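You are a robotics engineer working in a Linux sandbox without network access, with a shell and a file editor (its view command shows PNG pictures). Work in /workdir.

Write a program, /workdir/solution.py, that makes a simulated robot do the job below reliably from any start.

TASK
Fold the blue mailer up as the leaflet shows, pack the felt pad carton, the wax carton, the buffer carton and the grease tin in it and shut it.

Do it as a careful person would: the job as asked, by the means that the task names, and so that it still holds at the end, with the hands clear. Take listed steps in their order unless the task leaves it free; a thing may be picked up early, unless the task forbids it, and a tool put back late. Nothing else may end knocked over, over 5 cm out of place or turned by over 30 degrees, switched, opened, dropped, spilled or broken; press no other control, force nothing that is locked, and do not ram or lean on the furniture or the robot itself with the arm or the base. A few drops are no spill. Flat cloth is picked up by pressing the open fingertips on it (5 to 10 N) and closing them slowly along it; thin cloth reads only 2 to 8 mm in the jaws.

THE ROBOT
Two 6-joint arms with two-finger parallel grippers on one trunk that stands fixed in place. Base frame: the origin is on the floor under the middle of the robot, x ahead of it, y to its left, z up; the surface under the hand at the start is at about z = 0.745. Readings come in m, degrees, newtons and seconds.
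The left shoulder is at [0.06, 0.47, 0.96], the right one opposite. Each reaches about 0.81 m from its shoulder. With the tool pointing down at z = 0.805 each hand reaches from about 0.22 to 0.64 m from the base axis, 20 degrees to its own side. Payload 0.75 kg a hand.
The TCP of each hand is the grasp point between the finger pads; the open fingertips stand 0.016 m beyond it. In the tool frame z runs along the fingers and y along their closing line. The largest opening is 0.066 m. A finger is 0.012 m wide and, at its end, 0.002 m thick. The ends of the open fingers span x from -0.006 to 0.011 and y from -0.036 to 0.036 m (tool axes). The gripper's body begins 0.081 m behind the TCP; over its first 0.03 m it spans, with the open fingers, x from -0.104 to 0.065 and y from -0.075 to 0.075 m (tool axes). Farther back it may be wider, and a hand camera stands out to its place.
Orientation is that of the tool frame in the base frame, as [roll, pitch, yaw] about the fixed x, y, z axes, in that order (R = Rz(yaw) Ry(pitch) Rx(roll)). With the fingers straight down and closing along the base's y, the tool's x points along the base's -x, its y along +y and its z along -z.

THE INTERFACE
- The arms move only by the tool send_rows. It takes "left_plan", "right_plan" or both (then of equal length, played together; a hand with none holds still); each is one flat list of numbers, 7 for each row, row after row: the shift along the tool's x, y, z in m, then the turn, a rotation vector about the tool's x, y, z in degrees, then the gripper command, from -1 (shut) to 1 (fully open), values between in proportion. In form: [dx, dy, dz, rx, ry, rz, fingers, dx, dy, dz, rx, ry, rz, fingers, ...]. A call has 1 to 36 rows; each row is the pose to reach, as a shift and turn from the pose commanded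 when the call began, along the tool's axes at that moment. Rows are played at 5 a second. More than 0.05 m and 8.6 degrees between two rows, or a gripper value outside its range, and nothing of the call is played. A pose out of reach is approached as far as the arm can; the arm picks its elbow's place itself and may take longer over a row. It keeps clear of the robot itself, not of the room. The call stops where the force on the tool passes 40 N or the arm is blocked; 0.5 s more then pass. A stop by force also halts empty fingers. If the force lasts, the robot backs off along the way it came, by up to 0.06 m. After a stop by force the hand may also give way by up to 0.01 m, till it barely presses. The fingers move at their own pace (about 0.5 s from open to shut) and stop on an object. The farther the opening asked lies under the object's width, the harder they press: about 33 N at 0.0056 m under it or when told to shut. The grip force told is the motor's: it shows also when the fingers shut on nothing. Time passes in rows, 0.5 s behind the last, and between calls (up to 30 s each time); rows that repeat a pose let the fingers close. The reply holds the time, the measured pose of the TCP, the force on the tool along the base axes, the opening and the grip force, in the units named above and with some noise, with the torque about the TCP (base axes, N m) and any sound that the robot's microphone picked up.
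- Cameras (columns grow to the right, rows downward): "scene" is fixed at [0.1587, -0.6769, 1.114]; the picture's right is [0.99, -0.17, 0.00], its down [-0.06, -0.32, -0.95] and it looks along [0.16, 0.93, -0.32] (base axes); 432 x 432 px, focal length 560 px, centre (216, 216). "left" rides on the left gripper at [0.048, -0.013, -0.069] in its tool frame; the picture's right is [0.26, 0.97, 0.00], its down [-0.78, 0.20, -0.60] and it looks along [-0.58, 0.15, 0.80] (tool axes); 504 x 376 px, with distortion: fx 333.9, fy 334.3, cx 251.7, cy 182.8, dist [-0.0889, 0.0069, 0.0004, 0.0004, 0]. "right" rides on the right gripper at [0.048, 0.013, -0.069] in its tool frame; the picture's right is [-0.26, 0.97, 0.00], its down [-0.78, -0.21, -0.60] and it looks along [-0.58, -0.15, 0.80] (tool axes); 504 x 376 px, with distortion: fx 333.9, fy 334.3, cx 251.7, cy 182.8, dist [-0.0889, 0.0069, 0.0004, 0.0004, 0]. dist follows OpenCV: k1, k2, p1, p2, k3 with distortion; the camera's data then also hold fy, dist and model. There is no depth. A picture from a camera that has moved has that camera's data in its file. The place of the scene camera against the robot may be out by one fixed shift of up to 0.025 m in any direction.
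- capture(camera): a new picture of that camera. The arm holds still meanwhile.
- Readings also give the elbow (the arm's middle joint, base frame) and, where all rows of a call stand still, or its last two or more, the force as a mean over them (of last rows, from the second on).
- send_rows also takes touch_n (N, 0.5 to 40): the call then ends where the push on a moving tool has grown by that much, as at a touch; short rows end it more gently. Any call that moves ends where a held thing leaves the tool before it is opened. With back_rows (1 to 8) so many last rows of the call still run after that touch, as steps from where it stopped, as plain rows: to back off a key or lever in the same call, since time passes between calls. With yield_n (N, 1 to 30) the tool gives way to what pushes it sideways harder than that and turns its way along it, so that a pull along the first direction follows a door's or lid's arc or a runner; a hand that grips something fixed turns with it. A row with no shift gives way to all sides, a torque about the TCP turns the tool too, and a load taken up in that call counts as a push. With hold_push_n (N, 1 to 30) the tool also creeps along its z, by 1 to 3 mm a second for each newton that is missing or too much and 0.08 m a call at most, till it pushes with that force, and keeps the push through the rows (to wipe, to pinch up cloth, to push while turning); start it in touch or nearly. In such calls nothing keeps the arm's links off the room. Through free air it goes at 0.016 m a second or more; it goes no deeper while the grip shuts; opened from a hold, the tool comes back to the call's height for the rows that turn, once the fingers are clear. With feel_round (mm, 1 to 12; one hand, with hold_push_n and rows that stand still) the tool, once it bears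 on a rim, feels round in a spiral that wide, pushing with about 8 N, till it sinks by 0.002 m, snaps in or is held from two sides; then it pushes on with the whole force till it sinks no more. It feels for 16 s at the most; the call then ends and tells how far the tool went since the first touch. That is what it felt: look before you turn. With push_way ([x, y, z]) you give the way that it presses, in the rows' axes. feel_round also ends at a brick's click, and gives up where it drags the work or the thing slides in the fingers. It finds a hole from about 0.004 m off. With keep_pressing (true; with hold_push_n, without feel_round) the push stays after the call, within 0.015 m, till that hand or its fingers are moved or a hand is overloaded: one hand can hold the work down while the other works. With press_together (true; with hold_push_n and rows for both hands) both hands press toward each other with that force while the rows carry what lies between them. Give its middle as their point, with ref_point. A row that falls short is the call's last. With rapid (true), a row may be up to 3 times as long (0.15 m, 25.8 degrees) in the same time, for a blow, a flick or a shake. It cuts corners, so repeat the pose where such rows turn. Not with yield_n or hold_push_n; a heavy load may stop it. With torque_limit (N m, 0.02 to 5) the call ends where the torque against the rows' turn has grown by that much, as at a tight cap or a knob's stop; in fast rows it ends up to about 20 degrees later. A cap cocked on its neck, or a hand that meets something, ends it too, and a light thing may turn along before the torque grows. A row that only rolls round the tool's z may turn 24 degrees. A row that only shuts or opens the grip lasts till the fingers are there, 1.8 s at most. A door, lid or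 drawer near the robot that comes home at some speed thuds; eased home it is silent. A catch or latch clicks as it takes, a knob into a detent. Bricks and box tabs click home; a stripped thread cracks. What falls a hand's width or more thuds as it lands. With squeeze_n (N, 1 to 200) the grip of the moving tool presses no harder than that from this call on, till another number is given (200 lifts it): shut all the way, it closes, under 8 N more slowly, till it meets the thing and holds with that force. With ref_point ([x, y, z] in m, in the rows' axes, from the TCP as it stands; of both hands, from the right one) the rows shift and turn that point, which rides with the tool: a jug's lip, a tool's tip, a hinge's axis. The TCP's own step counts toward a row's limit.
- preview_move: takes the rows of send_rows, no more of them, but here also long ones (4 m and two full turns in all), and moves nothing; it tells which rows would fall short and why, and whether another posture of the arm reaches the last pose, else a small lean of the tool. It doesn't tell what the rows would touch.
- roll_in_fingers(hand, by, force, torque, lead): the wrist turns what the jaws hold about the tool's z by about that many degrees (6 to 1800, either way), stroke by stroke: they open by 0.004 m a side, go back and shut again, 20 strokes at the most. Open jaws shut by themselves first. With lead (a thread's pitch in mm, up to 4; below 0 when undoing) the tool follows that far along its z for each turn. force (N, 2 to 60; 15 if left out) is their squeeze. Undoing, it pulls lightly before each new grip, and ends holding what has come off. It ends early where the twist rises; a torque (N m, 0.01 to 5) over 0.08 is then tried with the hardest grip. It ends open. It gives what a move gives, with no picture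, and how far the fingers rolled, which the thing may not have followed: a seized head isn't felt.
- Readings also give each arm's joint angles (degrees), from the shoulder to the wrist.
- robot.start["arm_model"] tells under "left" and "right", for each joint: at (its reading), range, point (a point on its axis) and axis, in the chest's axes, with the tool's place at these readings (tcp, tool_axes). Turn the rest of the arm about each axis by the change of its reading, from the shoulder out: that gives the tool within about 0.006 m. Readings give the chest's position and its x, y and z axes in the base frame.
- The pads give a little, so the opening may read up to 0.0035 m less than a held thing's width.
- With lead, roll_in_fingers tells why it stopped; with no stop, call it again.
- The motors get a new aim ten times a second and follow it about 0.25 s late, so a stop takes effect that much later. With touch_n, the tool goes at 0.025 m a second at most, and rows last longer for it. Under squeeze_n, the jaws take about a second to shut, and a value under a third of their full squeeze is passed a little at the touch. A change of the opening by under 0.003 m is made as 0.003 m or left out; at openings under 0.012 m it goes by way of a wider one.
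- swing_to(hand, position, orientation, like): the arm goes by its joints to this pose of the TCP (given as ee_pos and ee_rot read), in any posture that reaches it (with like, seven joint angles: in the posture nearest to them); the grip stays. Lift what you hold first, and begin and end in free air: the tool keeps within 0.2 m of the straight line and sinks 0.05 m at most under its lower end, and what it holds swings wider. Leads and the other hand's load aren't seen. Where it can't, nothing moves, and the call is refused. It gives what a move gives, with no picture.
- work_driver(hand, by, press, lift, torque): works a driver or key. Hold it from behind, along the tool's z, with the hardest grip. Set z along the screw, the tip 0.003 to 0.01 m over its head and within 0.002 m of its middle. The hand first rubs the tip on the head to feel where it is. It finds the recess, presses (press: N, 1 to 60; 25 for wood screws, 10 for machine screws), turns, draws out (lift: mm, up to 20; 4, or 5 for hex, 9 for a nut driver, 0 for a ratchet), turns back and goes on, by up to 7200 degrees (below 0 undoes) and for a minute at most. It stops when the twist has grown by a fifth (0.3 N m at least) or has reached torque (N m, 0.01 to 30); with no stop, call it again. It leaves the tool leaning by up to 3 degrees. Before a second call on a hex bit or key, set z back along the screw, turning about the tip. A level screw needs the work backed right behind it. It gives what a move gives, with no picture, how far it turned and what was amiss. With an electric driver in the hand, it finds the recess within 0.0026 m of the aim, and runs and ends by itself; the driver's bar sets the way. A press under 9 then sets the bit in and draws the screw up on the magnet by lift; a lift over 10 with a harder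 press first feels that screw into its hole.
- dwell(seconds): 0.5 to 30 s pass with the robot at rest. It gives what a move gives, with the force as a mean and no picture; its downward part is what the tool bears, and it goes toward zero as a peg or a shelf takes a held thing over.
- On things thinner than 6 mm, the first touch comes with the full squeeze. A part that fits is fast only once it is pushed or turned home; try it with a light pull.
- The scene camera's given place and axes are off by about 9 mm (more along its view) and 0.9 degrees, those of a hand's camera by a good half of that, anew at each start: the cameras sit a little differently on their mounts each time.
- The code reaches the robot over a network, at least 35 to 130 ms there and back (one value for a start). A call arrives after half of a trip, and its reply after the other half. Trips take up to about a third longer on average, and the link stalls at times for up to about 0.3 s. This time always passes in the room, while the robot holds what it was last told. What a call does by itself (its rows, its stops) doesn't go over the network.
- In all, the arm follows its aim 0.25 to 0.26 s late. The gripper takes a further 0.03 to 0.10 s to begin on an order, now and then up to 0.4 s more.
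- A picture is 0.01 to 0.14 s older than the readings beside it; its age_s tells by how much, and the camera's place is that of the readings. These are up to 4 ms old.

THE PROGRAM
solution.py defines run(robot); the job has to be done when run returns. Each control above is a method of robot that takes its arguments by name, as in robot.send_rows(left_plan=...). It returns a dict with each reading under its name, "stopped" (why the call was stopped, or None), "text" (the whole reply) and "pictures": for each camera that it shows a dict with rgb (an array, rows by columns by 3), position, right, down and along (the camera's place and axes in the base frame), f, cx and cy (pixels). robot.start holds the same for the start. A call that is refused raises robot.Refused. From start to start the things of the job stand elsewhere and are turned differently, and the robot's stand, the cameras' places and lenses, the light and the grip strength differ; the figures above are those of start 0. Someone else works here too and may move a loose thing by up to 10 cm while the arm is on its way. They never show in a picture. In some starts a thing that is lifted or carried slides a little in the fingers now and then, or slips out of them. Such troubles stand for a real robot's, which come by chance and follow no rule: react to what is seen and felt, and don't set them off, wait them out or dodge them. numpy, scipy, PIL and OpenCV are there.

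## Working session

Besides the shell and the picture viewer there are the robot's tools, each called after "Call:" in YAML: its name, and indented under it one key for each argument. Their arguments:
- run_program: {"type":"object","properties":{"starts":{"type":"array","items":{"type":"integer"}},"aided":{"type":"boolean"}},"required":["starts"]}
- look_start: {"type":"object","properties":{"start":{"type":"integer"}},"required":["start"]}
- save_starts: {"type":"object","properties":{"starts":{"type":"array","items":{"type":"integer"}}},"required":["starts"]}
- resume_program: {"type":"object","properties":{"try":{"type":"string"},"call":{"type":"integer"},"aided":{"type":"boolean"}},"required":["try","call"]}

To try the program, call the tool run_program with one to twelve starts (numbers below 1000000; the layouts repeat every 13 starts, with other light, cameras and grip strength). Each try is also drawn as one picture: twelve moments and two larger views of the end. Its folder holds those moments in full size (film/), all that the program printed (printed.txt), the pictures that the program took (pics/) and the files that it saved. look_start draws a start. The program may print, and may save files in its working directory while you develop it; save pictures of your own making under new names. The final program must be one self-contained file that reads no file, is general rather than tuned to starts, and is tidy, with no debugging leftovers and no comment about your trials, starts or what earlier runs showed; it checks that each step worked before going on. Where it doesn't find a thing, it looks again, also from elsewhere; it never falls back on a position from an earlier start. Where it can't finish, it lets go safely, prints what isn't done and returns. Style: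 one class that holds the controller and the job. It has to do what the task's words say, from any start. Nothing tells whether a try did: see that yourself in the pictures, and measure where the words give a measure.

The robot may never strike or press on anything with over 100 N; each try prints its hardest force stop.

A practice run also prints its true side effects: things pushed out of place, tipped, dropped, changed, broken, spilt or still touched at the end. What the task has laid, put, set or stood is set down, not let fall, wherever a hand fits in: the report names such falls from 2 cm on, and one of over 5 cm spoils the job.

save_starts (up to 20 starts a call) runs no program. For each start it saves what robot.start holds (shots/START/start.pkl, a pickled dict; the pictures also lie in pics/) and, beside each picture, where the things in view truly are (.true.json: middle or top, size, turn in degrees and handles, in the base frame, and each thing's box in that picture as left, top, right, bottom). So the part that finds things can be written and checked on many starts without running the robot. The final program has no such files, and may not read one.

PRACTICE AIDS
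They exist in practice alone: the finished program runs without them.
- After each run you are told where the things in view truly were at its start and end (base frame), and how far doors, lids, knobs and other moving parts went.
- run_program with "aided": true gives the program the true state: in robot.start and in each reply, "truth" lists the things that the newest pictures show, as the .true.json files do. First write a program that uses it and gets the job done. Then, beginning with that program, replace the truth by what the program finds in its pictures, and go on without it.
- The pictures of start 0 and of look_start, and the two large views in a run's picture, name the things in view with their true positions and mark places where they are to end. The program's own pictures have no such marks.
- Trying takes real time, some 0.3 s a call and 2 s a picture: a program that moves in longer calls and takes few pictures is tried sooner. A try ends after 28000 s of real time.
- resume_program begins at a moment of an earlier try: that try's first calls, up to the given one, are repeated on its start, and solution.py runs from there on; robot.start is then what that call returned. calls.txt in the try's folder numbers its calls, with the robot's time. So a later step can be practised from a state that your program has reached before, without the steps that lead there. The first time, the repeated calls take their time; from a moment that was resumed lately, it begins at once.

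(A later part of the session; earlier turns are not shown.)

```bash
cd /workdir && wc -l s/*.py && cat s/60_steps.py
```

```text
   72 s/00_head.py
   34 s/10_init.py
  171 s/20_geometry.py
  125 s/30_motion.py
  130 s/40_plan.py
  267 s/45_vision.py
  102 s/47_goods.py
  488 s/50_job.py
  327 s/60_steps.py
 1716 total

    # ---- the job ----

    def let_go(self, back=60):
        """Takes the holding hand off the mailer."""
        hand, pinned = self.holder, self.hold and self.hold[0] == self.pin_base
        self.holder = self.hold = None
        if hand:
            if not pinned:
                self.nudge(hand, force=(0, 0, 0), rest=0)
                self.grip(hand, max(self.opening[hand], 36))
            self.release(hand, back, 10)

    def back_off(self):
        """Opens both hands and draws them back as far as they can be, the holding one last."""
        hands = sorted(HANDS, key=lambda hand: hand == self.holder)
        self.holder = self.hold = self.carried = None
        for hand in hands:
            try:
                self.anchor(hand)
                if self.fingertip(hand)[2] < 260:
                    self.grip(hand, min(self.last[f"{hand}_width"] * 1000 + 14, OPEN))
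                    self.release(hand, 70, 20)
                else:
                    self.nudge(hand, (0, 50 * SIDE[hand], 0))
                self.anchor(hand)
            except (RuntimeError, self.robot.Refused) as trouble:
                print(f"the {hand} hand could not draw back: {trouble}")

    def secure(self, *hold):
        """Holds the mailer in a certain way, given as a method, a hand and what else that takes."""
        if hold != self.hold:
            if self.hold:
                self.let_go()
                self.survey()
            hold[0](*hold[1:])
            self.holder, self.hold = hold[1], hold
            self.survey()

    def is_at(self, goal, within=(15, 18, 6)):
        return (np.abs(self.place - goal) < within).all()

    def make_way(self, hand, goal):
        """Draws the other hand back if a hand is to move the mailer toward it."""
        nearer = SIDE[hand] * (self.place[1] - goal[1])
        if nearer > 30:
            self.park(self.other(hand), min(360 + nearer, 500))

    def bring(self, hand, goal, hold=None):
        """Has a hand clamp the front wall, or take another hold, and keep the mailer so at a place."""
        self.secure(hold or self.clamp, hand)
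        if not self.is_at(goal, (12, 12, 5)):
            self.make_way(hand, goal)
            self.drag(hand, goal)
            self.survey()

    def seek_blank(self):
        """Finds the flat blank in the scene picture and the left hand's, looking round for it if need be."""
        for spot in (None, (380, 220), (380, 380), (400, 60)):
            if spot:
                self.look_from("left", self.lookouts("left", spot, (380, 430)))
            if self.find_blank([self.sample_mailer(self.view(camera), True) for camera in ("left", "scene")]):
                return
        raise RuntimeError("the blank is not found")

    def take_bearings(self, count):
        """Calibrates with so many pictures a hand, and anew from the old values where these do not agree."""
        for _ in range(3):
            known = copy.deepcopy((self.offset, self.stand, self.mount))
            if self.calibrate(count):
                return
            self.offset, self.stand, self.mount = known
            self.seek_blank()
        raise RuntimeError("the cameras do not agree on the blank")

    def shift_board(self, goal, names):
        """Drags the board, with these goods on it, toward a place."""
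        spots = [(u, v, 0) for u in range(-60, 61, 6) for v in (-20, 0, 20)]
        for _ in range(5):
            place = self.things["board"]
            if np.linalg.norm(goal - place[:2]) < 18:
                return
            self.things["board"] = self.slide("right", place, goal, spots, BOARD[2], 20, ["board"])
            self.survey_goods(names)

    def arrange_board(self, names):
        """Drags the board to the right, out of the mailer's way, and so near that these goods on it are in reach."""
        board = self.things["board"]
        edge = self.box_corners(board, *BOARD)[:, 1].max()
        aside = max(min(edge + 105, board[1] - self.table_end - 80), 0)
        x, y = (np.array([self.things[name][:2] for name in names]) - [0, aside] - SHOULDER["right"][:2]).T
        self.shift_board(board[:2] - [max((x - np.sqrt(REACH ** 2 - y ** 2)).max(), 0), aside], names)

    def shift_blank(self, goal):
        """Drags and turns the blank, while its front wall lies flat, till it is near to a place."""
        for _ in range(7):
            if self.is_at(goal):
                return
            self.let_go()
            turn = np.clip(goal[2] - self.place[2], -25, 25) * (not self.is_at(goal, (999, 999, 6)))
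            spot = goal[:2] - self.turned_place(turn)[:2] + self.place[:2]
            if np.linalg.norm(spot - self.place[:2]) > (35 if turn else 0):
                self.make_way("left", spot)
                spots = [(u, 0, toward) for u in (-15, 15) for toward in (0, 45, 90, 135)]
                self.place = self.slide("left", self.place, spot, spots, CARD, 16)
            else:
                self.turn_blank(turn)
            self.survey()

    def look_round(self):
        """Gets to know the table: the blank, the leaflet that leans behind it, and the board with the goods."""
        self.seek_blank()
        if not self.bearings:
            self.take_bearings(4)
        back = self.to_base(self.panel_points["flap"])[:, 0].max() + 25
        self.obstacles["leaflet"] = np.array([(back + 0.4 * z, self.place[1] + aside, TABLE + z)
                                              for aside in range(-260, 261, 20) for z in range(0, 261, 20)])
        self.survey_goods(GOODS)
        self.home = self.things["board"]

    def lay_out(self):
        """Puts the blank where both arms reach it, clear of the board and the leaflet."""
        for _ in range(2):
            self.arrange_board(list(GOODS))
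        self.survey()
        y = max(self.box_corners(self.things["board"], *BOARD)[:, 1].max() + 260, 160)
        spots = {"back": np.array([np.clip(self.bearings[0][0][0] + 15, 315, 340), y, 5]), "front": np.array([420, y, -18])}
        self.shift_blank(spots["back"])
        self.take_bearings(7)
        self.spots = spots

    def raise_wall(self, end):
        """Does the next thing toward standing a wall up: prising its ear off the table, or swinging it by that ear."""
        wall = f"{end} wall"
        if not self.is_at(self.spots[end], (22, 25, 8)):
            self.shift_blank(self.spots[end])
        self.secure(self.pin_base, "right", wall)
        if self.angles[wall] + self.angles[f"left {end} ear"] < 9 and self.angles[wall] < 20:
            self.pry_ear("left", end, 6)
        else:
            self.fold_wall("left", end)

    def tuck_ear(self, side, end):
        self.bring(self.other(side), (410, 170, 0))
        self.right_back_wall(side)
        self.fold_ear(side, side, end)

    def right_back_wall(self, hand, least=70):
        """Pushes the back wall upright by a wing, if it leans."""
        if self.angles["back wall"] < least:
            self.push_panel(hand, "back wall", (190, SIDE[hand] * 130), self.angles["back wall"] - 10, 94,
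                            self.leaning(-90 * SIDE[hand], 90, (10, 61)), 1, f"{hand} wing")
            self.survey("back wall")

    def raise_side(self, side):
        """Bends a side up. Once the other side holds the walls upright, ears that stick out would be in its way."""
        self.bring(self.other(side), (410, 185, 10) if side == "right" else (425, 65, 27))
        if self.is_locked(self.other(side)):
            for end in ("back", "front"):
                self.fold_ear(side, side, end)
        self.lift_side(side)

    def curl_side(self, side):
        self.bring(self.other(side), (370, 80, 15) if side == "right" else (425, 65, 27))
        self.crease_side(side)

    def lock_side(self, side):
        """Rolls a side down and clicks it home. For the first side, the back and front walls are held upright in turn."""
        holder, first = self.other(side), not self.is_locked(self.other(side))
        wall, spot = f"{side} outer wall", (380, 125, 28) if side == "right" else (425, 65, 27)
        self.bring(holder, spot)
        if self.angles[wall] < 37:
            self.push_panel(side, wall, (0, SIDE[side] * 158), self.angles[wall] - 14, 92,
                            self.leaning(-90 * SIDE[side], 50, (30, 51)), 4)
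            self.angles[wall] = 45
            self.survey(*self.chain(side, 0))
        if first:
            self.bring(holder, spot, self.clamp_ear)
        self.clicked = False
        self.roll_side(side)
        self.angles.update(self.chain(side, 90, 60, 118))
        if first:
            self.let_go(50)
            self.holder = side
            self.survey()
            self.clamp(holder, 8)
            self.holder, self.hold = holder, (self.clamp, holder)
        else:
            self.nudge(holder, force=(0, 0, -8))
        self.click_side(side)
        self.nudge(side, force=(0, 0, 0), rest=0)
        self.grip(side, 30)
        self.release(side, 70, 10)
        self.nudge(holder, force=(0, 0, -16))
        if self.clicked:
            locked = {**self.chain(side, 89.5, 81, 99), f"{side} front ear": 89.5, f"{side} back ear": 89.5}
            self.angles.update({**locked, "back wall": 88, "front wall": 88})
            self.locked.update(locked)
        else:
            self.angles.update(self.chain(side, 45, 60, 55))

    def is_locked(self, side):
        return f"{side} inner wall" in self.locked

    def is_packed(self, name):
        u, v, _ = self.to_mailer(self.box_corners(self.things[name], *GOODS[name][:2], 0)).T
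        return np.abs(u - 3).max() < 62 and np.abs(v).max() < 88

    def look_inside(self, names):
        """Looks into the mailer for these goods; returns those that are not seen there."""
        names = set(names)
        for toward in (0, 90, -90):
            view = self.look_from("right", self.lookouts("right", self.place[:2], (250, 290), self.place[2] + toward, 45, (0, 15)))
            for name in sorted(names):
                place = self.find_goods(view, name, CARD)
                if place is not None and self.footing(place) == CARD:
                    self.mark(name, place, *GOODS[name][:2], CARD + GOODS_HEIGHT)
                    names.remove(name)
            if not names:
                break
        return names

    def pack(self, name):
        if not self.is_at(PACKING_PLACE):
            self.bring(self.holder or "left", PACKING_PLACE)
        if self.holder:
            self.let_go()
            self.survey()
        self.survey_goods([name] if self.footing(self.things[name]) != CARD else [])
        place = self.things[name]
        if self.footing(place) == BOARD[2] and np.linalg.norm(place[:2] - SHOULDER["right"][:2]) > REACH + 25:
            self.arrange_board([name])
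        self.attempt(f"{name} carried", self.carry, name)
        self.survey_goods(self.look_inside([name]))

    def crease_lid(self, hand, fold):
        if not self.is_at(SHUTTING_PLACE):
            self.bring("left", SHUTTING_PLACE)
        self.secure(self.clamp_side, self.other(hand))
        fold(hand)

    def shut(self):
        """Swings the lid down with its flap tucked in, or presses it home where it only stands ajar."""
        if self.angles["lid"] < 68:
            self.secure(self.press_ridge, "left")
            self.shut_lid("right")
            self.release("right")
            self.let_go()
        else:
            self.push_panel("left" if self.place[1] > 120 else "right", "lid", (228, 0), self.angles["lid"] - 8, 91,
                            self.leaning(0, 180, (0, 31)), 18)
        self.angles.update(lid=90, flap=90)

    def tidy_up(self):
        """Slides the shut mailer out of the way, and the board back to where it stood."""
        self.survey()
        self.survey_goods([])
        if np.linalg.norm(self.home[:2] - self.things["board"][:2]) > 18:
            goal = np.array([self.place[0], self.box_corners(self.home, *BOARD)[:, 1].max() + 160])
            if goal[1] > self.place[1] + 20:
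                self.place = self.slide("left", self.place, goal, [(0, 0, 90), (0, 0, 0)], 68, 12, ["lid"])
                self.survey()
                if goal[1] > self.place[1] + 35:
                    return
            self.shift_board(self.home[:2], [])

    def steps(self):
        """The job in its order: what is to be so, how to tell, how to work toward it, and what hinges that turns."""
        def past(name, angle):
            return lambda: self.angles[name] > angle

        yield "blank and goods found", lambda: self.home is not None, self.look_round, None, 3
        yield "blank laid out", lambda: self.spots is not None, self.lay_out, None, 3
        for end in ("back", "front"):
            yield (f"{end} wall up", past(f"{end} wall", 68), lambda: self.raise_wall(end), [f"{end} wall", f"right {end} ear", f"left {end} ear"], 8)
        for side in HANDS:
            for end in ("front", "back"):
                yield (f"{side} {end} ear in", past(f"{side} {end} ear", 68), lambda: self.tuck_ear(side, end),
                       [f"{end} wall", f"{side} {end} ear"], 3)
        for side in HANDS[::-1]:
            hinges = ["back wall", *self.chain(side, 0)]
            yield f"{side} side raised", past(f"{side} outer wall", 20), lambda: self.raise_side(side), hinges, 3
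            yield f"{side} side creased", past(f"{side} wall top", 40), lambda: self.curl_side(side), hinges, 3
            yield f"{side} side locked", lambda: self.is_locked(side), lambda: self.lock_side(side), hinges, 5
        for name in GOODS:
            yield f"{name} packed", lambda: self.is_packed(name), lambda: self.pack(name), [], 6
        yield "flap folded", past("flap", 62), lambda: self.crease_lid("right", self.fold_flap), ["lid", "flap"], 3
        for hand in HANDS[::-1]:
            yield f"{hand} wing folded", past(f"{hand} wing", 80), lambda: self.crease_lid(hand, self.fold_wing), ["lid", f"{hand} wing"], 3
        yield "lid shut", past("lid", 86), self.shut, ["lid"], 3
        yield ("board back in its place", lambda: np.linalg.norm(self.home[:2] - self.things["board"][:2]) < 25,
               self.tidy_up, ["lid"], 5)
        yield "lid still shut", past("lid", 86), self.shut, ["lid"], 3

    def attempt(self, what, work, *arguments):
        """Tells whether a piece of work went through; if not, says why and draws the hands back."""
        try:
            work(*arguments)
        except (RuntimeError, self.robot.Refused) as trouble:
            print(f"{what}: {trouble}")
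            self.note_trouble()
            self.back_off()
            return False
        return True

    def see_to(self, what, done, work, hinges, tries):
        """Works at a step and looks at the outcome, till it is done or the tries are used up."""
        for _ in range(tries):
            if done():
                return
            self.attempt(what, work)
            if hinges is not None and not any(self.attempt(what, self.survey, *hinges) for _ in range(3)):
                raise RuntimeError("the outcome cannot be seen")
        if not done():
            raise RuntimeError(f"no success in {tries} tries")

    def run(self):
        """Does the job; where it cannot, it lets go and says what is left undone."""
        steps = self.steps()
        for step in steps:
            try:
                self.see_to(*step)
            except (RuntimeError, self.robot.Refused) as trouble:
                self.back_off()
                print(f"Not done ({trouble}): {', '.join([step[0], *(rest[0] for rest in steps)])}.")
                return
        print("The mailer is folded, packed and shut.")
```

```bash
cd /workdir && sed -n 1,260p s/50_job.py
```

```text
    # ---- holding and folding ----

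    def approach(self, hand, target):
        """Takes a hand to where it begins to work on the mailer, and makes sure that this has not been moved."""
        self.travel(hand, target)
        if self.holder:
            return
        place, angles = self.place, self.angles
        self.observe([self.sample_mailer(self.view(camera)) for camera in ("scene", self.other(hand))])
        moved = np.abs(self.place - place) > [8, 8, 4]
        if moved.any():
            raise RuntimeError("the mailer has been moved")
        self.place, self.angles = place, angles

    def pinch(self, hand, least, most, squeeze=200):
        """Shuts the fingers on something of such a thickness."""
        self.grip(hand, 0, 3 if squeeze > 30 else 6, squeeze)
        self.show(hand, 'pinch')
        if not least <= self.last[f"{hand}_width"] * 1000 <= most:
            raise RuntimeError(f"the {hand} hand did not get hold")

    def pin_base(self, hand, wall):
        """Presses the base on the table near its middle, clear of a wall that is to come up."""
        spots = [(u, SIDE[hand] * v, CARD) for u in (-12, 0, 12) for v in (-20, 5, 30, 55)]
        turns = self.leaning(-65 * SIDE[hand], 35, (25, 61))
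        points, turns = np.repeat(spots, len(turns), 0), np.tile(turns, (len(spots), 1, 1))
        stages = [self.stage(points + [0, 0, up], turns, push=DOWN, back=back) for up, back in ((30, 50), (8, 0))]
        stages += [self.stage(points, turns, push=DOWN, force=21 * DOWN, angles={wall: angle}) for angle in (65, 100)]
        stages[-1]["cost"] += (((points - [0, -20 * SIDE[hand], CARD]) / [8, 20, 1]) ** 2).sum(1)
        way = self.choose(hand, stages, rigid=True)
        self.approach(hand, way[0])
        self.follow(hand, way[1:2], pace=20)
        self.follow(hand, way[2:3], pace=5, rest=2)
        self.show(hand, 'pinned')

    def clamp(self, hand, press=16):
        """Grips the front wall from above and presses it down, which holds the mailer and keeps that wall upright."""
        turns = self.forking(0, [0], range(-60, 61, 10))
        turns = turns[SIDE[hand] * turns[:, 1, 2] < -0.3]
        points = np.repeat([[-63, SIDE[hand] * v, 48] for v in (25, 40, 55)], len(turns), 0)
        turns = np.tile(turns, (3, 1, 1))
        stages = [self.stage(points - [out, 0, 0], turns, opening, back=back, touch=["front wall"])
                  for out, opening, back in ((6, OPEN, 60), (6, OPEN, 0), (0, 36, 0))]
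        across = SIDE[hand] * (points[:, 1, None] + turns[:, 1] @ (self.hand_points[0] - [2, 0, 16]).T)
        stages[-1]["cost"] += (np.maximum(15 - across.min(1), 0) / 8) ** 2 + (points[:, 1] / 25) ** 2
        way = self.choose(hand, stages, rigid=True)
        self.approach(hand, way[0])
        self.follow(hand, way[1:])
        self.pinch(hand, 0.5, 5)
        self.nudge(hand, force=(0, 0, -press), rest=2)
        self.angles["front wall"] = 90

    def drag(self, hand, place):
        """Slides the mailer, which the hand holds, to another place."""
        position, axes = self.pose_of(hand, self.joints[hand])
        point, press, targets = self.to_mailer(position), self.force[hand], []
        for share in np.linspace(0, 1, 6)[1:]:
            between = self.place + share * (np.array(place) - self.place)
            targets.append((self.to_base(point, between), self.about(2, between[2] - self.place[2]) @ axes,
                            self.opening[hand], np.zeros(3)))
        self.nudge(hand, force=(0, 0, 0), rest=0)
        self.follow(hand, targets, pace=15, rest=2)
        self.place = np.array(place, float)
        self.nudge(hand, force=press, rest=2)

    def release(self, hand, back=60, up=40):
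        """Lifts a hand off and draws it back along its fingers, as far as the arm can."""
        position, axes = self.pose_of(hand, self.joints[hand])
        for share in (1, 0.7, 0.4, 0.1):
            ends = (position + [0, 0, 8], position + [0, 0, up] - share * back * axes[:, 2])
            rows = self.rows_along(hand, [(end, axes, self.opening[hand], np.zeros(3)) for end in ends], 25)
            if rows:
                self.play(hand, rows, 0)
                return

    def slide(self, hand, place, goal, spots, height, press, touch=()):
        """Presses both open fingertips on a flat thing, at one of the spots, and drags it from its place to a goal (x, y).

        The fingertips creep on it, so they move briskly, and a little farther than the thing is to go.
        A hand that is stopped presses more lightly from then on. Returns where to look for the thing.
        """
        press *= self.firmness[hand]
        pairs = [((u, v, height), turn) for u, v, toward in spots for turn in self.forking(toward, [0], range(-40, 41, 10))]
        points, turns = (np.array(part) for part in zip(*pairs))
        shift = np.r_[goal - place[:2], 0] @ self.about(2, place[2])
        pull = DOWN + 0.4 * shift / np.linalg.norm(shift)
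        stops = ((0, 45, 0), (0, 8, 0), (0, 0, DOWN), (0.1, 0, pull), (1.1, 0, pull), (1.1, 0, pull), (1.1, 4, 0), (1.1, 45, 0))
        way = self.choose(hand, [self.stage(points + share * shift + [0, 0, up], turns, 58, 0, DOWN, np.full(3, press) * push,
                                            None if share else touch, place=place) for share, up, push in stops], rigid=True)
        self.travel(hand, way[0])
        self.follow(hand, way[1:2], pace=20)
        self.follow(hand, way[2:3], pace=5)
        if self.attempt("sliding", lambda: self.follow(hand, way[3:], pace=36, rest=0)):
            return np.r_[goal, place[2]]
        self.firmness[hand] *= 0.8
        return place

    def turned_place(self, by):
        """Where the blank comes to lie when it is turned by so many degrees."""
        pivot = np.array([40, -80 * np.sign(by), 0])
        return np.r_[self.to_base(pivot - self.about(2, by) @ pivot)[:2], self.place[2] + by]

    def turn_blank(self, by):
        """Turns the blank by drawing a fingertip along the table, toward the robot, against the edge of a side."""
        hand, start = "left" if by > 0 else "right", np.array([72, 212 * np.sign(by), 0])
        stops = [(self.place, up, push) for up, push in ((40, 0), (6, 0), (-2, 1.5))]
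        stops += [(self.turned_place(angle), 0, 0.5) for angle in np.linspace(0, by + 2.5 * np.sign(by), 4)[1:]]
        way = self.choose(hand, [self.stage(start + [0, 0, up], self.leaning(0, 90, (10, 41)), push=DOWN, facing=0, force=push * DOWN,
                                            place=place) for place, up, push in stops + [(stops[-1][0], 40, 0)]], rigid=True)
        floor = self.touch_table(hand, way, DOWN)
        self.show(hand, 'floor %.1f' % floor)
        self.follow(hand, [(position + [0, 0, np.clip(floor, 0, 3)], *rest) for position, *rest in way[3:]], pace=10, rest=0)
        self.place = self.turned_place(by)

    def touch_table(self, hand, way, finger):
        """Comes down onto the table along a way, and tells by how much the fingertip stays above where it should."""
        self.travel(hand, way[0])
        self.follow(hand, way[1:2])
        self.settle(hand)
        self.follow(hand, way[2:3], pace=4, rest=2)
        axes = way[2][1]
        return self.fingertip(hand, np.sign(axes[:, 1] @ self.about(2, self.place[2]) @ finger))[2]

    def pry_ear(self, hand, end, push):
        """Presses a fingertip against the edge of a flat ear and lifts it by friction, so that a finger fits under."""
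        sign, u = SIDE[hand], 90 if end == "back" else -90
        outward, turns = np.array([0, sign, 0.0]), self.forking(-90 * sign, [7], range(-20, 21, 10))

        def stages(floor):
            stops = [(162.5, 40, 0, 0), (162.5, 6, 0, 0), (162.5, -2, 0, -2), (157, floor, push, -1)]
            stops += [(100 + 57 * np.cos(angle), floor + 57 * np.sin(angle), push, 2) for angle in np.radians(range(7, 36, 7))]
            return [self.stage(np.array([u, sign * v, z]), turns, OPEN, outward, force=[0, 0, up] - inward * outward)
                    for v, z, inward, up in stops + [(168, 42, 0, 0), (168, 70, 0, 0)]]

        floor = self.touch_table(hand, self.choose(hand, stages(0), rigid=True), outward)
        way = self.choose(hand, stages(floor), onward=True, rigid=True)
        self.follow(hand, way[3:4], pace=3, rest=2)
        self.show(hand, 'floor %.1f' % floor)
        self.follow(hand, way[4:-2], rest=0)
        self.show(hand, 'pried')
        self.follow(hand, way[-2:], rest=0)

    def astride(self, name, slants):
        """The tool turns, on the flat blank, that have a panel between the fingers and point at its hinge aslant."""
        fingers = self.about(2, np.array(slants)) @ -np.array([*PANELS[name][2], 0])
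        return np.array([np.c_[np.cross([0, 0, up], along), [0, 0, up], along] for along in fingers for up in (1, -1)])

    def fold_wall(self, hand, end, far=156):
        """Pinches a raised ear at its root, and swings the wall by it far past square, so that it stays upright."""
        sign, ahead = SIDE[hand], 1 if end == "back" else -1
        wall, ear, start = f"{end} wall", f"{hand} {end} ear", self.angles[f"{end} wall"]
        slants = -sign * ahead * np.array([10, 20, 30, 40])

        def held(angle, opening=0, back=0, force=(0, 0, 0)):
            angles = {wall: angle, ear: np.interp(angle, [0, 70, 110, 156], [51, 12, -4, -36])}
            turn, shift = self.fold({**self.angles, **angles})[ear]
            return self.stage(turn @ [ahead * 111, sign * 105, CARD / 2] + shift, turn @ self.astride(ear, slants), opening,
                              back=back, force=force, angles=angles, touch=[wall, ear, "lid", f"{hand} wing"])

        stages = []
        for v, up, share in ((185, 40, 0), (170, 4, 0), (145, 4, 0), (118, 6, 1)):
            point, push = self.underside(wall, ahead * 102, sign * v, {})
            turn = self.fold({**self.angles, ear: np.interp(start, [0, 70], [40, 12])})[ear][0]
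            stages.append(self.stage(point + push * (up - min(0.7 * start, 25)), turn @ self.astride(ear, share * slants),
                                     OPEN, -push, touch=[wall, ear] if stages else ()))
        stages.append(held(start, 14))
        for angle in (*np.linspace(start, 100, 7)[1:], *np.linspace(100, far, 5)[1:]):
            push = self.underside(wall, 0, 0, {wall: angle})[1]
            stages.append(held(angle, force=push * min(1 + angle / 30, 4) + DOWN * np.interp(angle, [60, 100, 156], [0, 8, 11])))
        stages += [held(angle, force=5 * DOWN) for angle in (130, 110, 88)] + [held(88, 36, back) for back in (0, 45, 90)]
        way = self.choose(hand, stages, rigid=True)
        self.travel(hand, way[0])
        self.follow(hand, way[1:2])
        self.settle(hand)
        self.follow(hand, way[2:5], pace=10, rest=2)
        self.pinch(hand, 0.5, 9)
        self.follow(hand, way[5:11], rest=0)
        self.show(hand, 'at 100')
        self.angles[wall] = 100
        self.let_go()
        self.park(self.other(hand), 400)
        self.follow(hand, way[11:15], rest=2)
        self.show(hand, 'at end')
        self.follow(hand, way[15:18], rest=0)
        self.grip(hand, 36)
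        self.follow(hand, way[18:], pace=20, rest=0)
        self.angles.update({wall: 80, ear: 0})

    def fold_ear(self, hand, side, end):
        """Sweeps an ear in, far past square, so that it stays near square when it springs back."""
        name, sign = f"{side} {end} ear", SIDE[side]
        spot = (93.5 if end == "back" else -93.5, sign * 143)
        start = self.angles[name]
        turns = self.leaning(-90 * sign, 100, (15, 61))
        point, push = self.underside(name, *spot, {name: min(start, 0) - 25})
        stages = [self.stage(point, turns, push=push, back=back, facing=-0.3) for back in (45, 0)]
        for angle in np.linspace(start, 155, 11):
            point, push = self.underside(name, *spot, {name: angle})
            stages.append(self.stage(point, turns, push=push, force=push * max(angle, 0) / 50, touch=[name],
                                     angles={name: angle}, facing=np.interp(angle, [0, 120], [0, 0.35])))
        way = self.choose(hand, stages)
        self.travel(hand, way[0])
        self.follow(hand, way[1:])
        self.follow(hand, [(*stop[:3], np.zeros(3)) for stop in way[::-1]], pace=20, rest=0)
        self.angles[name] = 80

    def push_panel(self, hand, name, spot, start, end, turns, force=0.0, at=None):
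        """Pushes a panel with the shut fingers from one angle to another, and comes back the same way."""
        stages = []
        for angle in np.linspace(start, end, int(abs(end - start) / 15) + 2):
            point, push = self.underside(at or name, *spot, {name: angle})
            if not stages:
                stages.append(self.stage(point, turns, push=push, back=40, facing=0))
            stages.append(self.stage(point, turns, push=push, force=push * force * (angle - start) / (end - start),
                                     touch=[at or name], angles={name: max(angle, self.angles[name])}, facing=0.1))
        way = self.choose(hand, stages)
        self.travel(hand, way[0])
        self.follow(hand, way[1:])
        self.follow(hand, [(*stop[:3], np.zeros(3)) for stop in way[::-1]], pace=20, rest=0)

    def chain(self, side, outer, top=0, inner=0):
        return {f"{side} outer wall": outer, f"{side} wall top": top, f"{side} inner wall": inner}

    def lift_side(self, side):
        """The holding hand raises the mailer to let a finger under one side, which is then bent up as a whole."""
        hand, sign, name = side, SIDE[side], f"{side} inner wall"
        inward, turns = np.array([0, -sign, 0.0]), self.forking(-90 * sign, [30, 37], range(-30, 31, 10))
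        stages = [self.stage([-30, sign * v, 14], turns, OPEN, -inward) for v in (262, 226)]
        for lift, reach in ((12, 224), (22, 222), (34, 220), (46, 218), (58, 216), (70, 215), (82, 215)):
            angles = self.chain(side, lift)
            point, push = self.underside(name, -30, sign * reach, angles)
            stages.append(self.stage(point - push * max(48 - lift, 0) / 4, turns, OPEN, -inward, None, 2 * push,
                                     list(angles), angles))
        way = self.choose(hand, stages)
        self.travel(hand, way[0])
        holder = self.other(hand)
        far = 105 if self.angles[f"{holder} outer wall"] > 80 else 238
        by = sign * np.degrees(34 / (far + 238))
        self.nudge(holder, force=(0, 0, 0), rest=0)
        self.rock(holder, by, 0, (0, -sign * far, 0))
        self.show(holder, 'raised')
        self.follow(hand, way[1:3])
        self.show(hand, 'under')
        self.rock(holder, -by, 0, (0, -sign * far, 0))
        self.nudge(holder, force=(0, 0, -16))
        self.follow(hand, way[3:])
        self.follow(hand, [(*way[-3][:3], np.zeros(3))], pace=20, rest=0)
        self.nudge(hand, -70 * inward, pace=20, rest=0)
        self.angles.update(self.chain(side, 40))

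    def crease_side(self, side, far=122):
        """Pinches a side across its wall top, which keeps the inner crease straight, and bends the outer wall down under it."""
        hand, sign, name = side, SIDE[side], f"{side} wall top"
        flat = self.astride(name, sign * np.array([0, 5, 10, 15]))
        spots = np.repeat([(u, sign * 166.5, CARD / 2) for u in (-10, 0, 10)], len(flat), 0)
        flat = np.tile(flat, (3, 1, 1))
        touch = [*self.chain(side, 0), f"{side} front ear", f"{side} back ear"]

        def held(outer, top, opening=0, back=0, force=0):
            angles = self.chain(side, outer, top)
```

```bash
cd /workdir && sed -n 260,490p s/50_job.py
```

```text
            angles = self.chain(side, outer, top)
            turn, shift = self.fold({**self.angles, **angles})[name]
            return self.stage(spots @ turn.T + shift, turn @ flat, opening, back=back, angles=angles,
                              force=-force * self.underside(f"{side} outer wall", 0, 0, angles)[1], touch=touch)

        stages, start = [], self.angles[f"{side} outer wall"]
        steep = self.fold({**self.angles, **self.chain(side, 72)})[name][0] @ flat
        for outer, reach, opening in ((start - 5, 258, OPEN), (start - 2, 226, OPEN), (55, 222, OPEN), (68, 212, 36)):
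            point, push = self.underside(f"{side} inner wall", 0, sign * reach, self.chain(side, outer))
            stages.append(self.stage(point, steep, opening, -push, touch=touch, angles=self.chain(side, max(outer, start))))
        stages.append(held(72, 0, 16))
        stages += [held(72 - 69 * share, far * share, force=4 + 3 * share) for share in np.linspace(0, 1, 7)[1:]]
        stages += [held(40, 75), held(72, 40), held(45, 55), held(45, 55, 44), held(45, 55, 44, 100)]
        way = self.choose(hand, stages, rigid=True)
        self.travel(hand, way[0])
        self.follow(hand, way[1:5])
        self.settle(hand)
        self.pinch(hand, 0.5, 6)
        self.follow(hand, way[5:11], pace=6, rest=2)
        self.show(hand, 'stamped')
        self.follow(hand, way[11:14], rest=0)
        self.grip(hand, 44)
        self.follow(hand, way[15:], pace=20, rest=0)
        self.angles.update(self.chain(side, 42, 58))

    def roll_side(self, side):
        """One finger stands the outer wall up and then the other rolls the inner wall down; both end pinching them.

        An inner wall that came down before the outer one is upright would drag the ears inward and jam on them.
        """
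        hand, sign = side, SIDE[side]
        inward, toward, sways = np.array([0, -sign, 0.0]), -90 * sign, range(-30, 31, 10)
        touch = [*self.chain(side, 0), f"{side} front ear", f"{side} back ear"]
        stages = []
        for v, height, tilt, opening, outer, top, inner, push in (
                (210, 45, 55, 66, 42, 58, 0, 0), (165, 31, 55, 66, 57, 64, 0, 1), (140, 24, 55, 66, 68, 70, 0, 2),
                (118, 26, 55, 66, 78, 80, 0, 4), (105.5, 26, 54, 66, 90, 78, 0, 7), (105.5, 20, 40, 62, 90, 88, 15, 5),
                (105.5, 16, 30, 58, 90, 88, 25, 4), (105.5, 15, 20, 50, 90, 88, 38, 2), (105.5, 15, 10, 40, 90, 88, 50, 1),
                (105.5, 15, 2, 32, 90, 88, 60, 0), (105.5, 15, -4, 26, 90, 88, 66, 0)):
            stages.append(self.stage(np.array([-12, sign * v, height]), self.forking(toward, [tilt], sways), opening, -inward,
                                     None, push * inward - [0, 0, 3 * (inner > 0)], touch if stages else (),
                                     self.chain(side, outer, top, inner)))
        way = self.choose(hand, stages)
        self.travel(hand, way[0])
        self.follow(hand, way[1:2], pace=8)
        self.show(hand, 'past wing')
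        self.nudge(self.other(hand), force=(0, 0, -15))
        self.follow(hand, way[2:5], pace=8, rest=3)
        self.show(hand, 'stood')
        self.follow(hand, way[5:], pace=6)
        self.show(hand, 'rolled')
        self.pinch(hand, 7, 32)

    def click_side(self, side):
        """Works the pinched inner wall down till its tabs click: the hand rolls out gripping lightly, and in gripping hard."""
        sign = SIDE[side]
        self.play(side, [(self.read_joints(side), 0, 4 * DOWN)], 4)
        self.rock(side, -6 * sign, 4)
        for back, squeeze in ((4, 22), (14, 200), (14, 200), (14, 200)):
            self.grip(side, 0, 4, 5)
            self.rock(side, -back * sign, 2)
            self.grip(side, 0, 4, squeeze)
            for by, press in ((6, 6), (4, 8), (4, 8)):
                self.rock(side, by * sign, press)
                self.show(side, 'sq%d rock%d' % (squeeze, by))
                if self.clicked:
                    self.rock(side, 3 * sign, 9)
                    return

    def rock(self, hand, by, press, pivot=None):
        """Rolls the hand about the mailer's u axis, round a pivot or round its own fingertips."""
        position, axes = self.pose_of(hand, self.joints[hand])
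        heading = self.about(2, self.place[2])
        turn = heading @ self.about(0, by) @ heading.T
        pivot = position + axes @ [2, 0, 16] if pivot is None else self.to_base(pivot)
        self.follow(hand, [(pivot + turn @ (position - pivot), turn @ axes, 0, np.array([0, 0, -press]))], rest=2)

    def clamp_ear(self, hand):
        """Holds the mailer by a back ear, with the back wall just short of upright so that a side can pass its wing."""
        name, sign, start = f"{hand} back ear", SIDE[hand], self.angles["back wall"]
        flat, stages = self.astride(name, -sign * np.arange(30, 141, 10)), []
        self.angles[name] -= 3
        for wall, opening, back, press in ((start, 44, 50, 0), (start, 44, 0, 0), ((start + 85) / 2, 0, 0, 4), (85, 0, 0, 7)):
            turn, shift = self.fold({**self.angles, "back wall": wall})[name]
            stages.append(self.stage(turn @ [104, sign * 138, CARD / 2] + shift, turn @ flat, opening, back=back,
                                     force=press * DOWN, touch=[name, f"{hand} front ear"], angles={"back wall": wall}))
        way = self.choose(hand, stages, rigid=True)
        self.approach(hand, way[0])
        self.follow(hand, way[1:2])
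        self.show(hand, 'astride')
        self.pinch(hand, 0.5, 8)
        self.follow(hand, way[2:], pace=4, rest=2)
        self.show(hand, 'upright')
        self.angles["back wall"] = 85

    def beside(self, hand, twists=(0,)):
        """The tool turns that come at the standing lid from a hand's own side, closing across it."""
        return self.forking(0, [0], [-SIDE[hand] * sway for sway in range(50, 91, 10)], twists)

    def clamp_side(self, hand, press=16):
        """Grips a locked side wall and presses it down, clear of where the flap and the wings are to come."""
        turns = self.forking(-90 * SIDE[hand], [0], range(-50, 51, 10))
        turns = turns[turns[:, 0, 2] > 0.3]
        way = self.choose(hand, [self.stage(np.array([-22, SIDE[hand] * 100.4, 46]), turns, 40, back=back,
                                            touch=self.chain(hand, 0), angles={"flap": 70}) for back in (60, 0)])
        self.approach(hand, way[0])
        self.follow(hand, way[1:])
        self.pinch(hand, 5, 14)
        self.nudge(hand, force=(0, 0, -press), rest=2)

    def bend(self, hand, name, spot, slants, end, lean=0, force=0):
        """Creases a panel of the lid: it lies between the fingers, whose tips pinch its hinge, and turns with them."""
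        flat, start, lid, stages = self.astride(name, slants), self.angles[name], self.angles["lid"], []
        for share, opening, back in ((0, OPEN, 85), (0, OPEN, 0), *((share, 0, 0) for share in np.linspace(0, 1, 7)),
                                     (1, 24, 0), (0.8, 40, 40), (0.7, 40, 85)):
            angles = {name: start + share * (end - start), "lid": lid + share * (lean - lid)}
            turn, shift = self.fold({**self.angles, **angles})[name]
            stages.append(self.stage(turn @ [*spot, CARD / 2] + shift, turn @ flat, opening, back=back, angles=angles,
                                     force=(force * (share > 0) * (opening == 0), 0, 0), touch=[name, "lid"]))
        way = self.choose(hand, stages, rigid=True)
        self.travel(hand, way[0])
        self.follow(hand, way[1:2])
        self.grip(hand, 0, 3)
        self.follow(hand, way[3:9])
        self.grip(hand, 24)
        self.follow(hand, way[10:], pace=20)
        self.angles[name] = 0.55 * end

    def flatten(self, hand, name, spot, turns, force, far, gap):
        """One finger sweeps a panel of the lid round while the other goes behind the lid; then both pinch it to a gap."""
        front = np.array([-1.0, 0, 0])
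        point, push = self.underside(name, *spot, {name: 10})
        stages = [self.stage(point, turns, 10, front, back=back) for back in (50, 0)]
        sweep = ((40, 30, 0), (60, 52, 0.5), (80, 64, 1), (100, 64, 1), (118, 52, 1), (135, 38, 0.5), (150, 29, 0), (162, 20, 0))
        for angle, opening, share in (stop for stop in sweep if stop[0] <= far):
            point, push = self.underside(name, *spot, {name: angle})
            stages.append(self.stage(point, turns, opening, front, None, push * force * share, [name, "lid"], {name: angle}))
        way = self.choose(hand, stages)
        self.travel(hand, way[0])
        self.follow(hand, way[1:])
        self.grip(hand, gap, 3)
        self.show(hand, 'flat')
        self.follow(hand, [(*stop[:3], np.zeros(3)) for stop in way[:2:-1]], pace=20, rest=0)
        self.release(hand, 60, 10)
        self.angles[name] = 0.55 * far

    def fold_flap(self, hand):
        """Creases the flap so that it stays well short of square: its spring is what keeps the lid shut."""
        sign = SIDE[hand]
        self.bend(hand, "flap", (245, sign * 25), [sign * slant for slant in (10, 20, 30, 40, 50)], 90, -5, 3)
        self.flatten(hand, "flap", (287, sign * 15), self.forking(0, [0], [-sign * sway for sway in range(0, 61, 10)]), 6, 138, 27)

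    def fold_wing(self, hand):
        """Creases a wing flat, so that it stays square and goes in between the side walls."""
        name, sign = f"{hand} wing", SIDE[hand]
        self.bend(hand, name, (183, sign * 90.5), [-sign * slant for slant in (0, 10, 20, 30)], 70)
        self.flatten(hand, name, (195, sign * 132), self.beside(hand, (-10, 0, 10)), 4, 172, 0)

    def press_ridge(self, hand, press=16):
        """Holds the mailer by the outer edge of a side wall, which leaves the lid free to shut."""
        turns = self.forking(0, [0], [-SIDE[hand] * sway for sway in (30, 40)])
        point = np.array([0, SIDE[hand] * 104.5, 68.5])
        way = self.choose(hand, [self.stage(point + [0, 0, up], turns, OPEN, back=back, touch=self.chain(hand, 0))
                                 for up, back in ((10, 50), (8, 0), (0, 0))])
        self.approach(hand, way[0])
        self.follow(hand, way[1:2], rest=1)
        self.settle(hand)
        self.follow(hand, [(*way[2][:3], np.array([0, 0, -press]))], pace=5, rest=2)

    def shut_lid(self, hand):
        """The fingers pinch lid and flap toward each other and swing them down; then the lid is pressed home."""
        stages, far, start = [], np.array([1.0, 0, 0]), self.angles["lid"]
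        steps = [(start - 8, start - 38, OPEN, 0), (start, start - 38, OPEN, 0), (start, start - 36, 22, 0)]
        steps += [(lid, lid - 34, 22, 1.5) for lid in np.linspace(start, 70, 6)[1:]]
        for lid, tilt, opening, force in steps + [(71, 15, 32, 3), (72, 0, OPEN, 4), (81, 0, OPEN, 6), (90, 0, OPEN, 9)]:
            point, push = self.underside("lid", 215, SIDE[hand] * 10, {"lid": lid})
            turns = self.forking(0, [tilt], [-SIDE[hand] * sway for sway in range(0, 61, 10)])
            if not stages:
                stages.append(self.stage(point, turns, opening, far, back=60))
            stages.append(self.stage(point, turns, opening, far, None, force * push, ["lid", "flap"],
                                     {"lid": max(lid, start), "flap": 95 if opening > 40 else 110}))
        way = self.choose(hand, stages)
        self.travel(hand, way[0])
        self.follow(hand, way[1:4], pace=8, rest=3)
        self.follow(hand, way[4:], pace=8)
        for press in (14, 20):
            self.nudge(hand, force=(0, 0, -press), rest=2)
            self.show(hand, 'home')

    def carry(self, name):
        """Takes one of the goods by its top, lightly, and sets it down on its spot in the mailer."""
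        hand, (length, width, _), place = "right", GOODS[name], self.things[name]
        flips = range(0, 360, 30 if length == width else 180)
        held = self.forking(90, [0], range(-35, 36, 5))
        taken, held = np.vstack([self.about(2, flip) @ held for flip in flips]), np.tile(held, (len(flips), 1, 1))
        low, slot = self.footing(place) + 8, np.array([*SLOTS[name], CARD + 8])
        stages = [self.stage(np.array([0, 0, z]), taken, opening, back=back, touch=[name], place=place)
                  for z, opening, back in ((low + 20, width + 18, 30), (low, width + 18, 0), (105, width, 0))]
        stages += [self.stage(slot + [short, 0, up], held, width + play, touch=[name]) for short, up, play in (
            (-8, 95, 0), (-8, 25, 0), (-8, 5, 0), (0, 4, 0), (0, 0, 0), (0, 30, 4), (0, 95, 4))]
        way = self.choose(hand, stages, rigid=True, leap=3)
        self.travel(hand, way[0])
        self.settle(hand)
        if not self.is_unmoved(self.view(hand), name):
            raise RuntimeError(f"the {name} has been moved")
        self.follow(hand, way[1:2], rest=2)
        self.pinch(hand, width - 5, width + 3, 7)
        del self.obstacles[name]
        self.carried, shut = name, [(*stop[:2], 0, *stop[3:]) for stop in way]
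        try:
            self.follow(hand, shut[2:3], pace=20, rest=0)
            self.approach(hand, shut[3])
            self.set_down(hand, shut[4:8], width)
        except (RuntimeError, self.robot.Refused):
            if self.last[f"{hand}_width"] * 1000 > width - 8:
                self.release(hand, 0, 40)
                self.travel(hand, shut[2])
                self.set_down(hand, shut[:2], width)
            raise
        self.follow(hand, way[8:], rest=0)

    def set_down(self, hand, way, width):
        """Lowers what a hand carries along a way, and lets go."""
        self.follow(hand, way[:1])
        self.settle(hand)
        self.follow(hand, [*way[1:-1], (*way[-1][:3], DOWN)], pace=6, rest=2)
        self.show(hand, 'down')
        self.carried = None
        self.grip(hand, width + 4)
```

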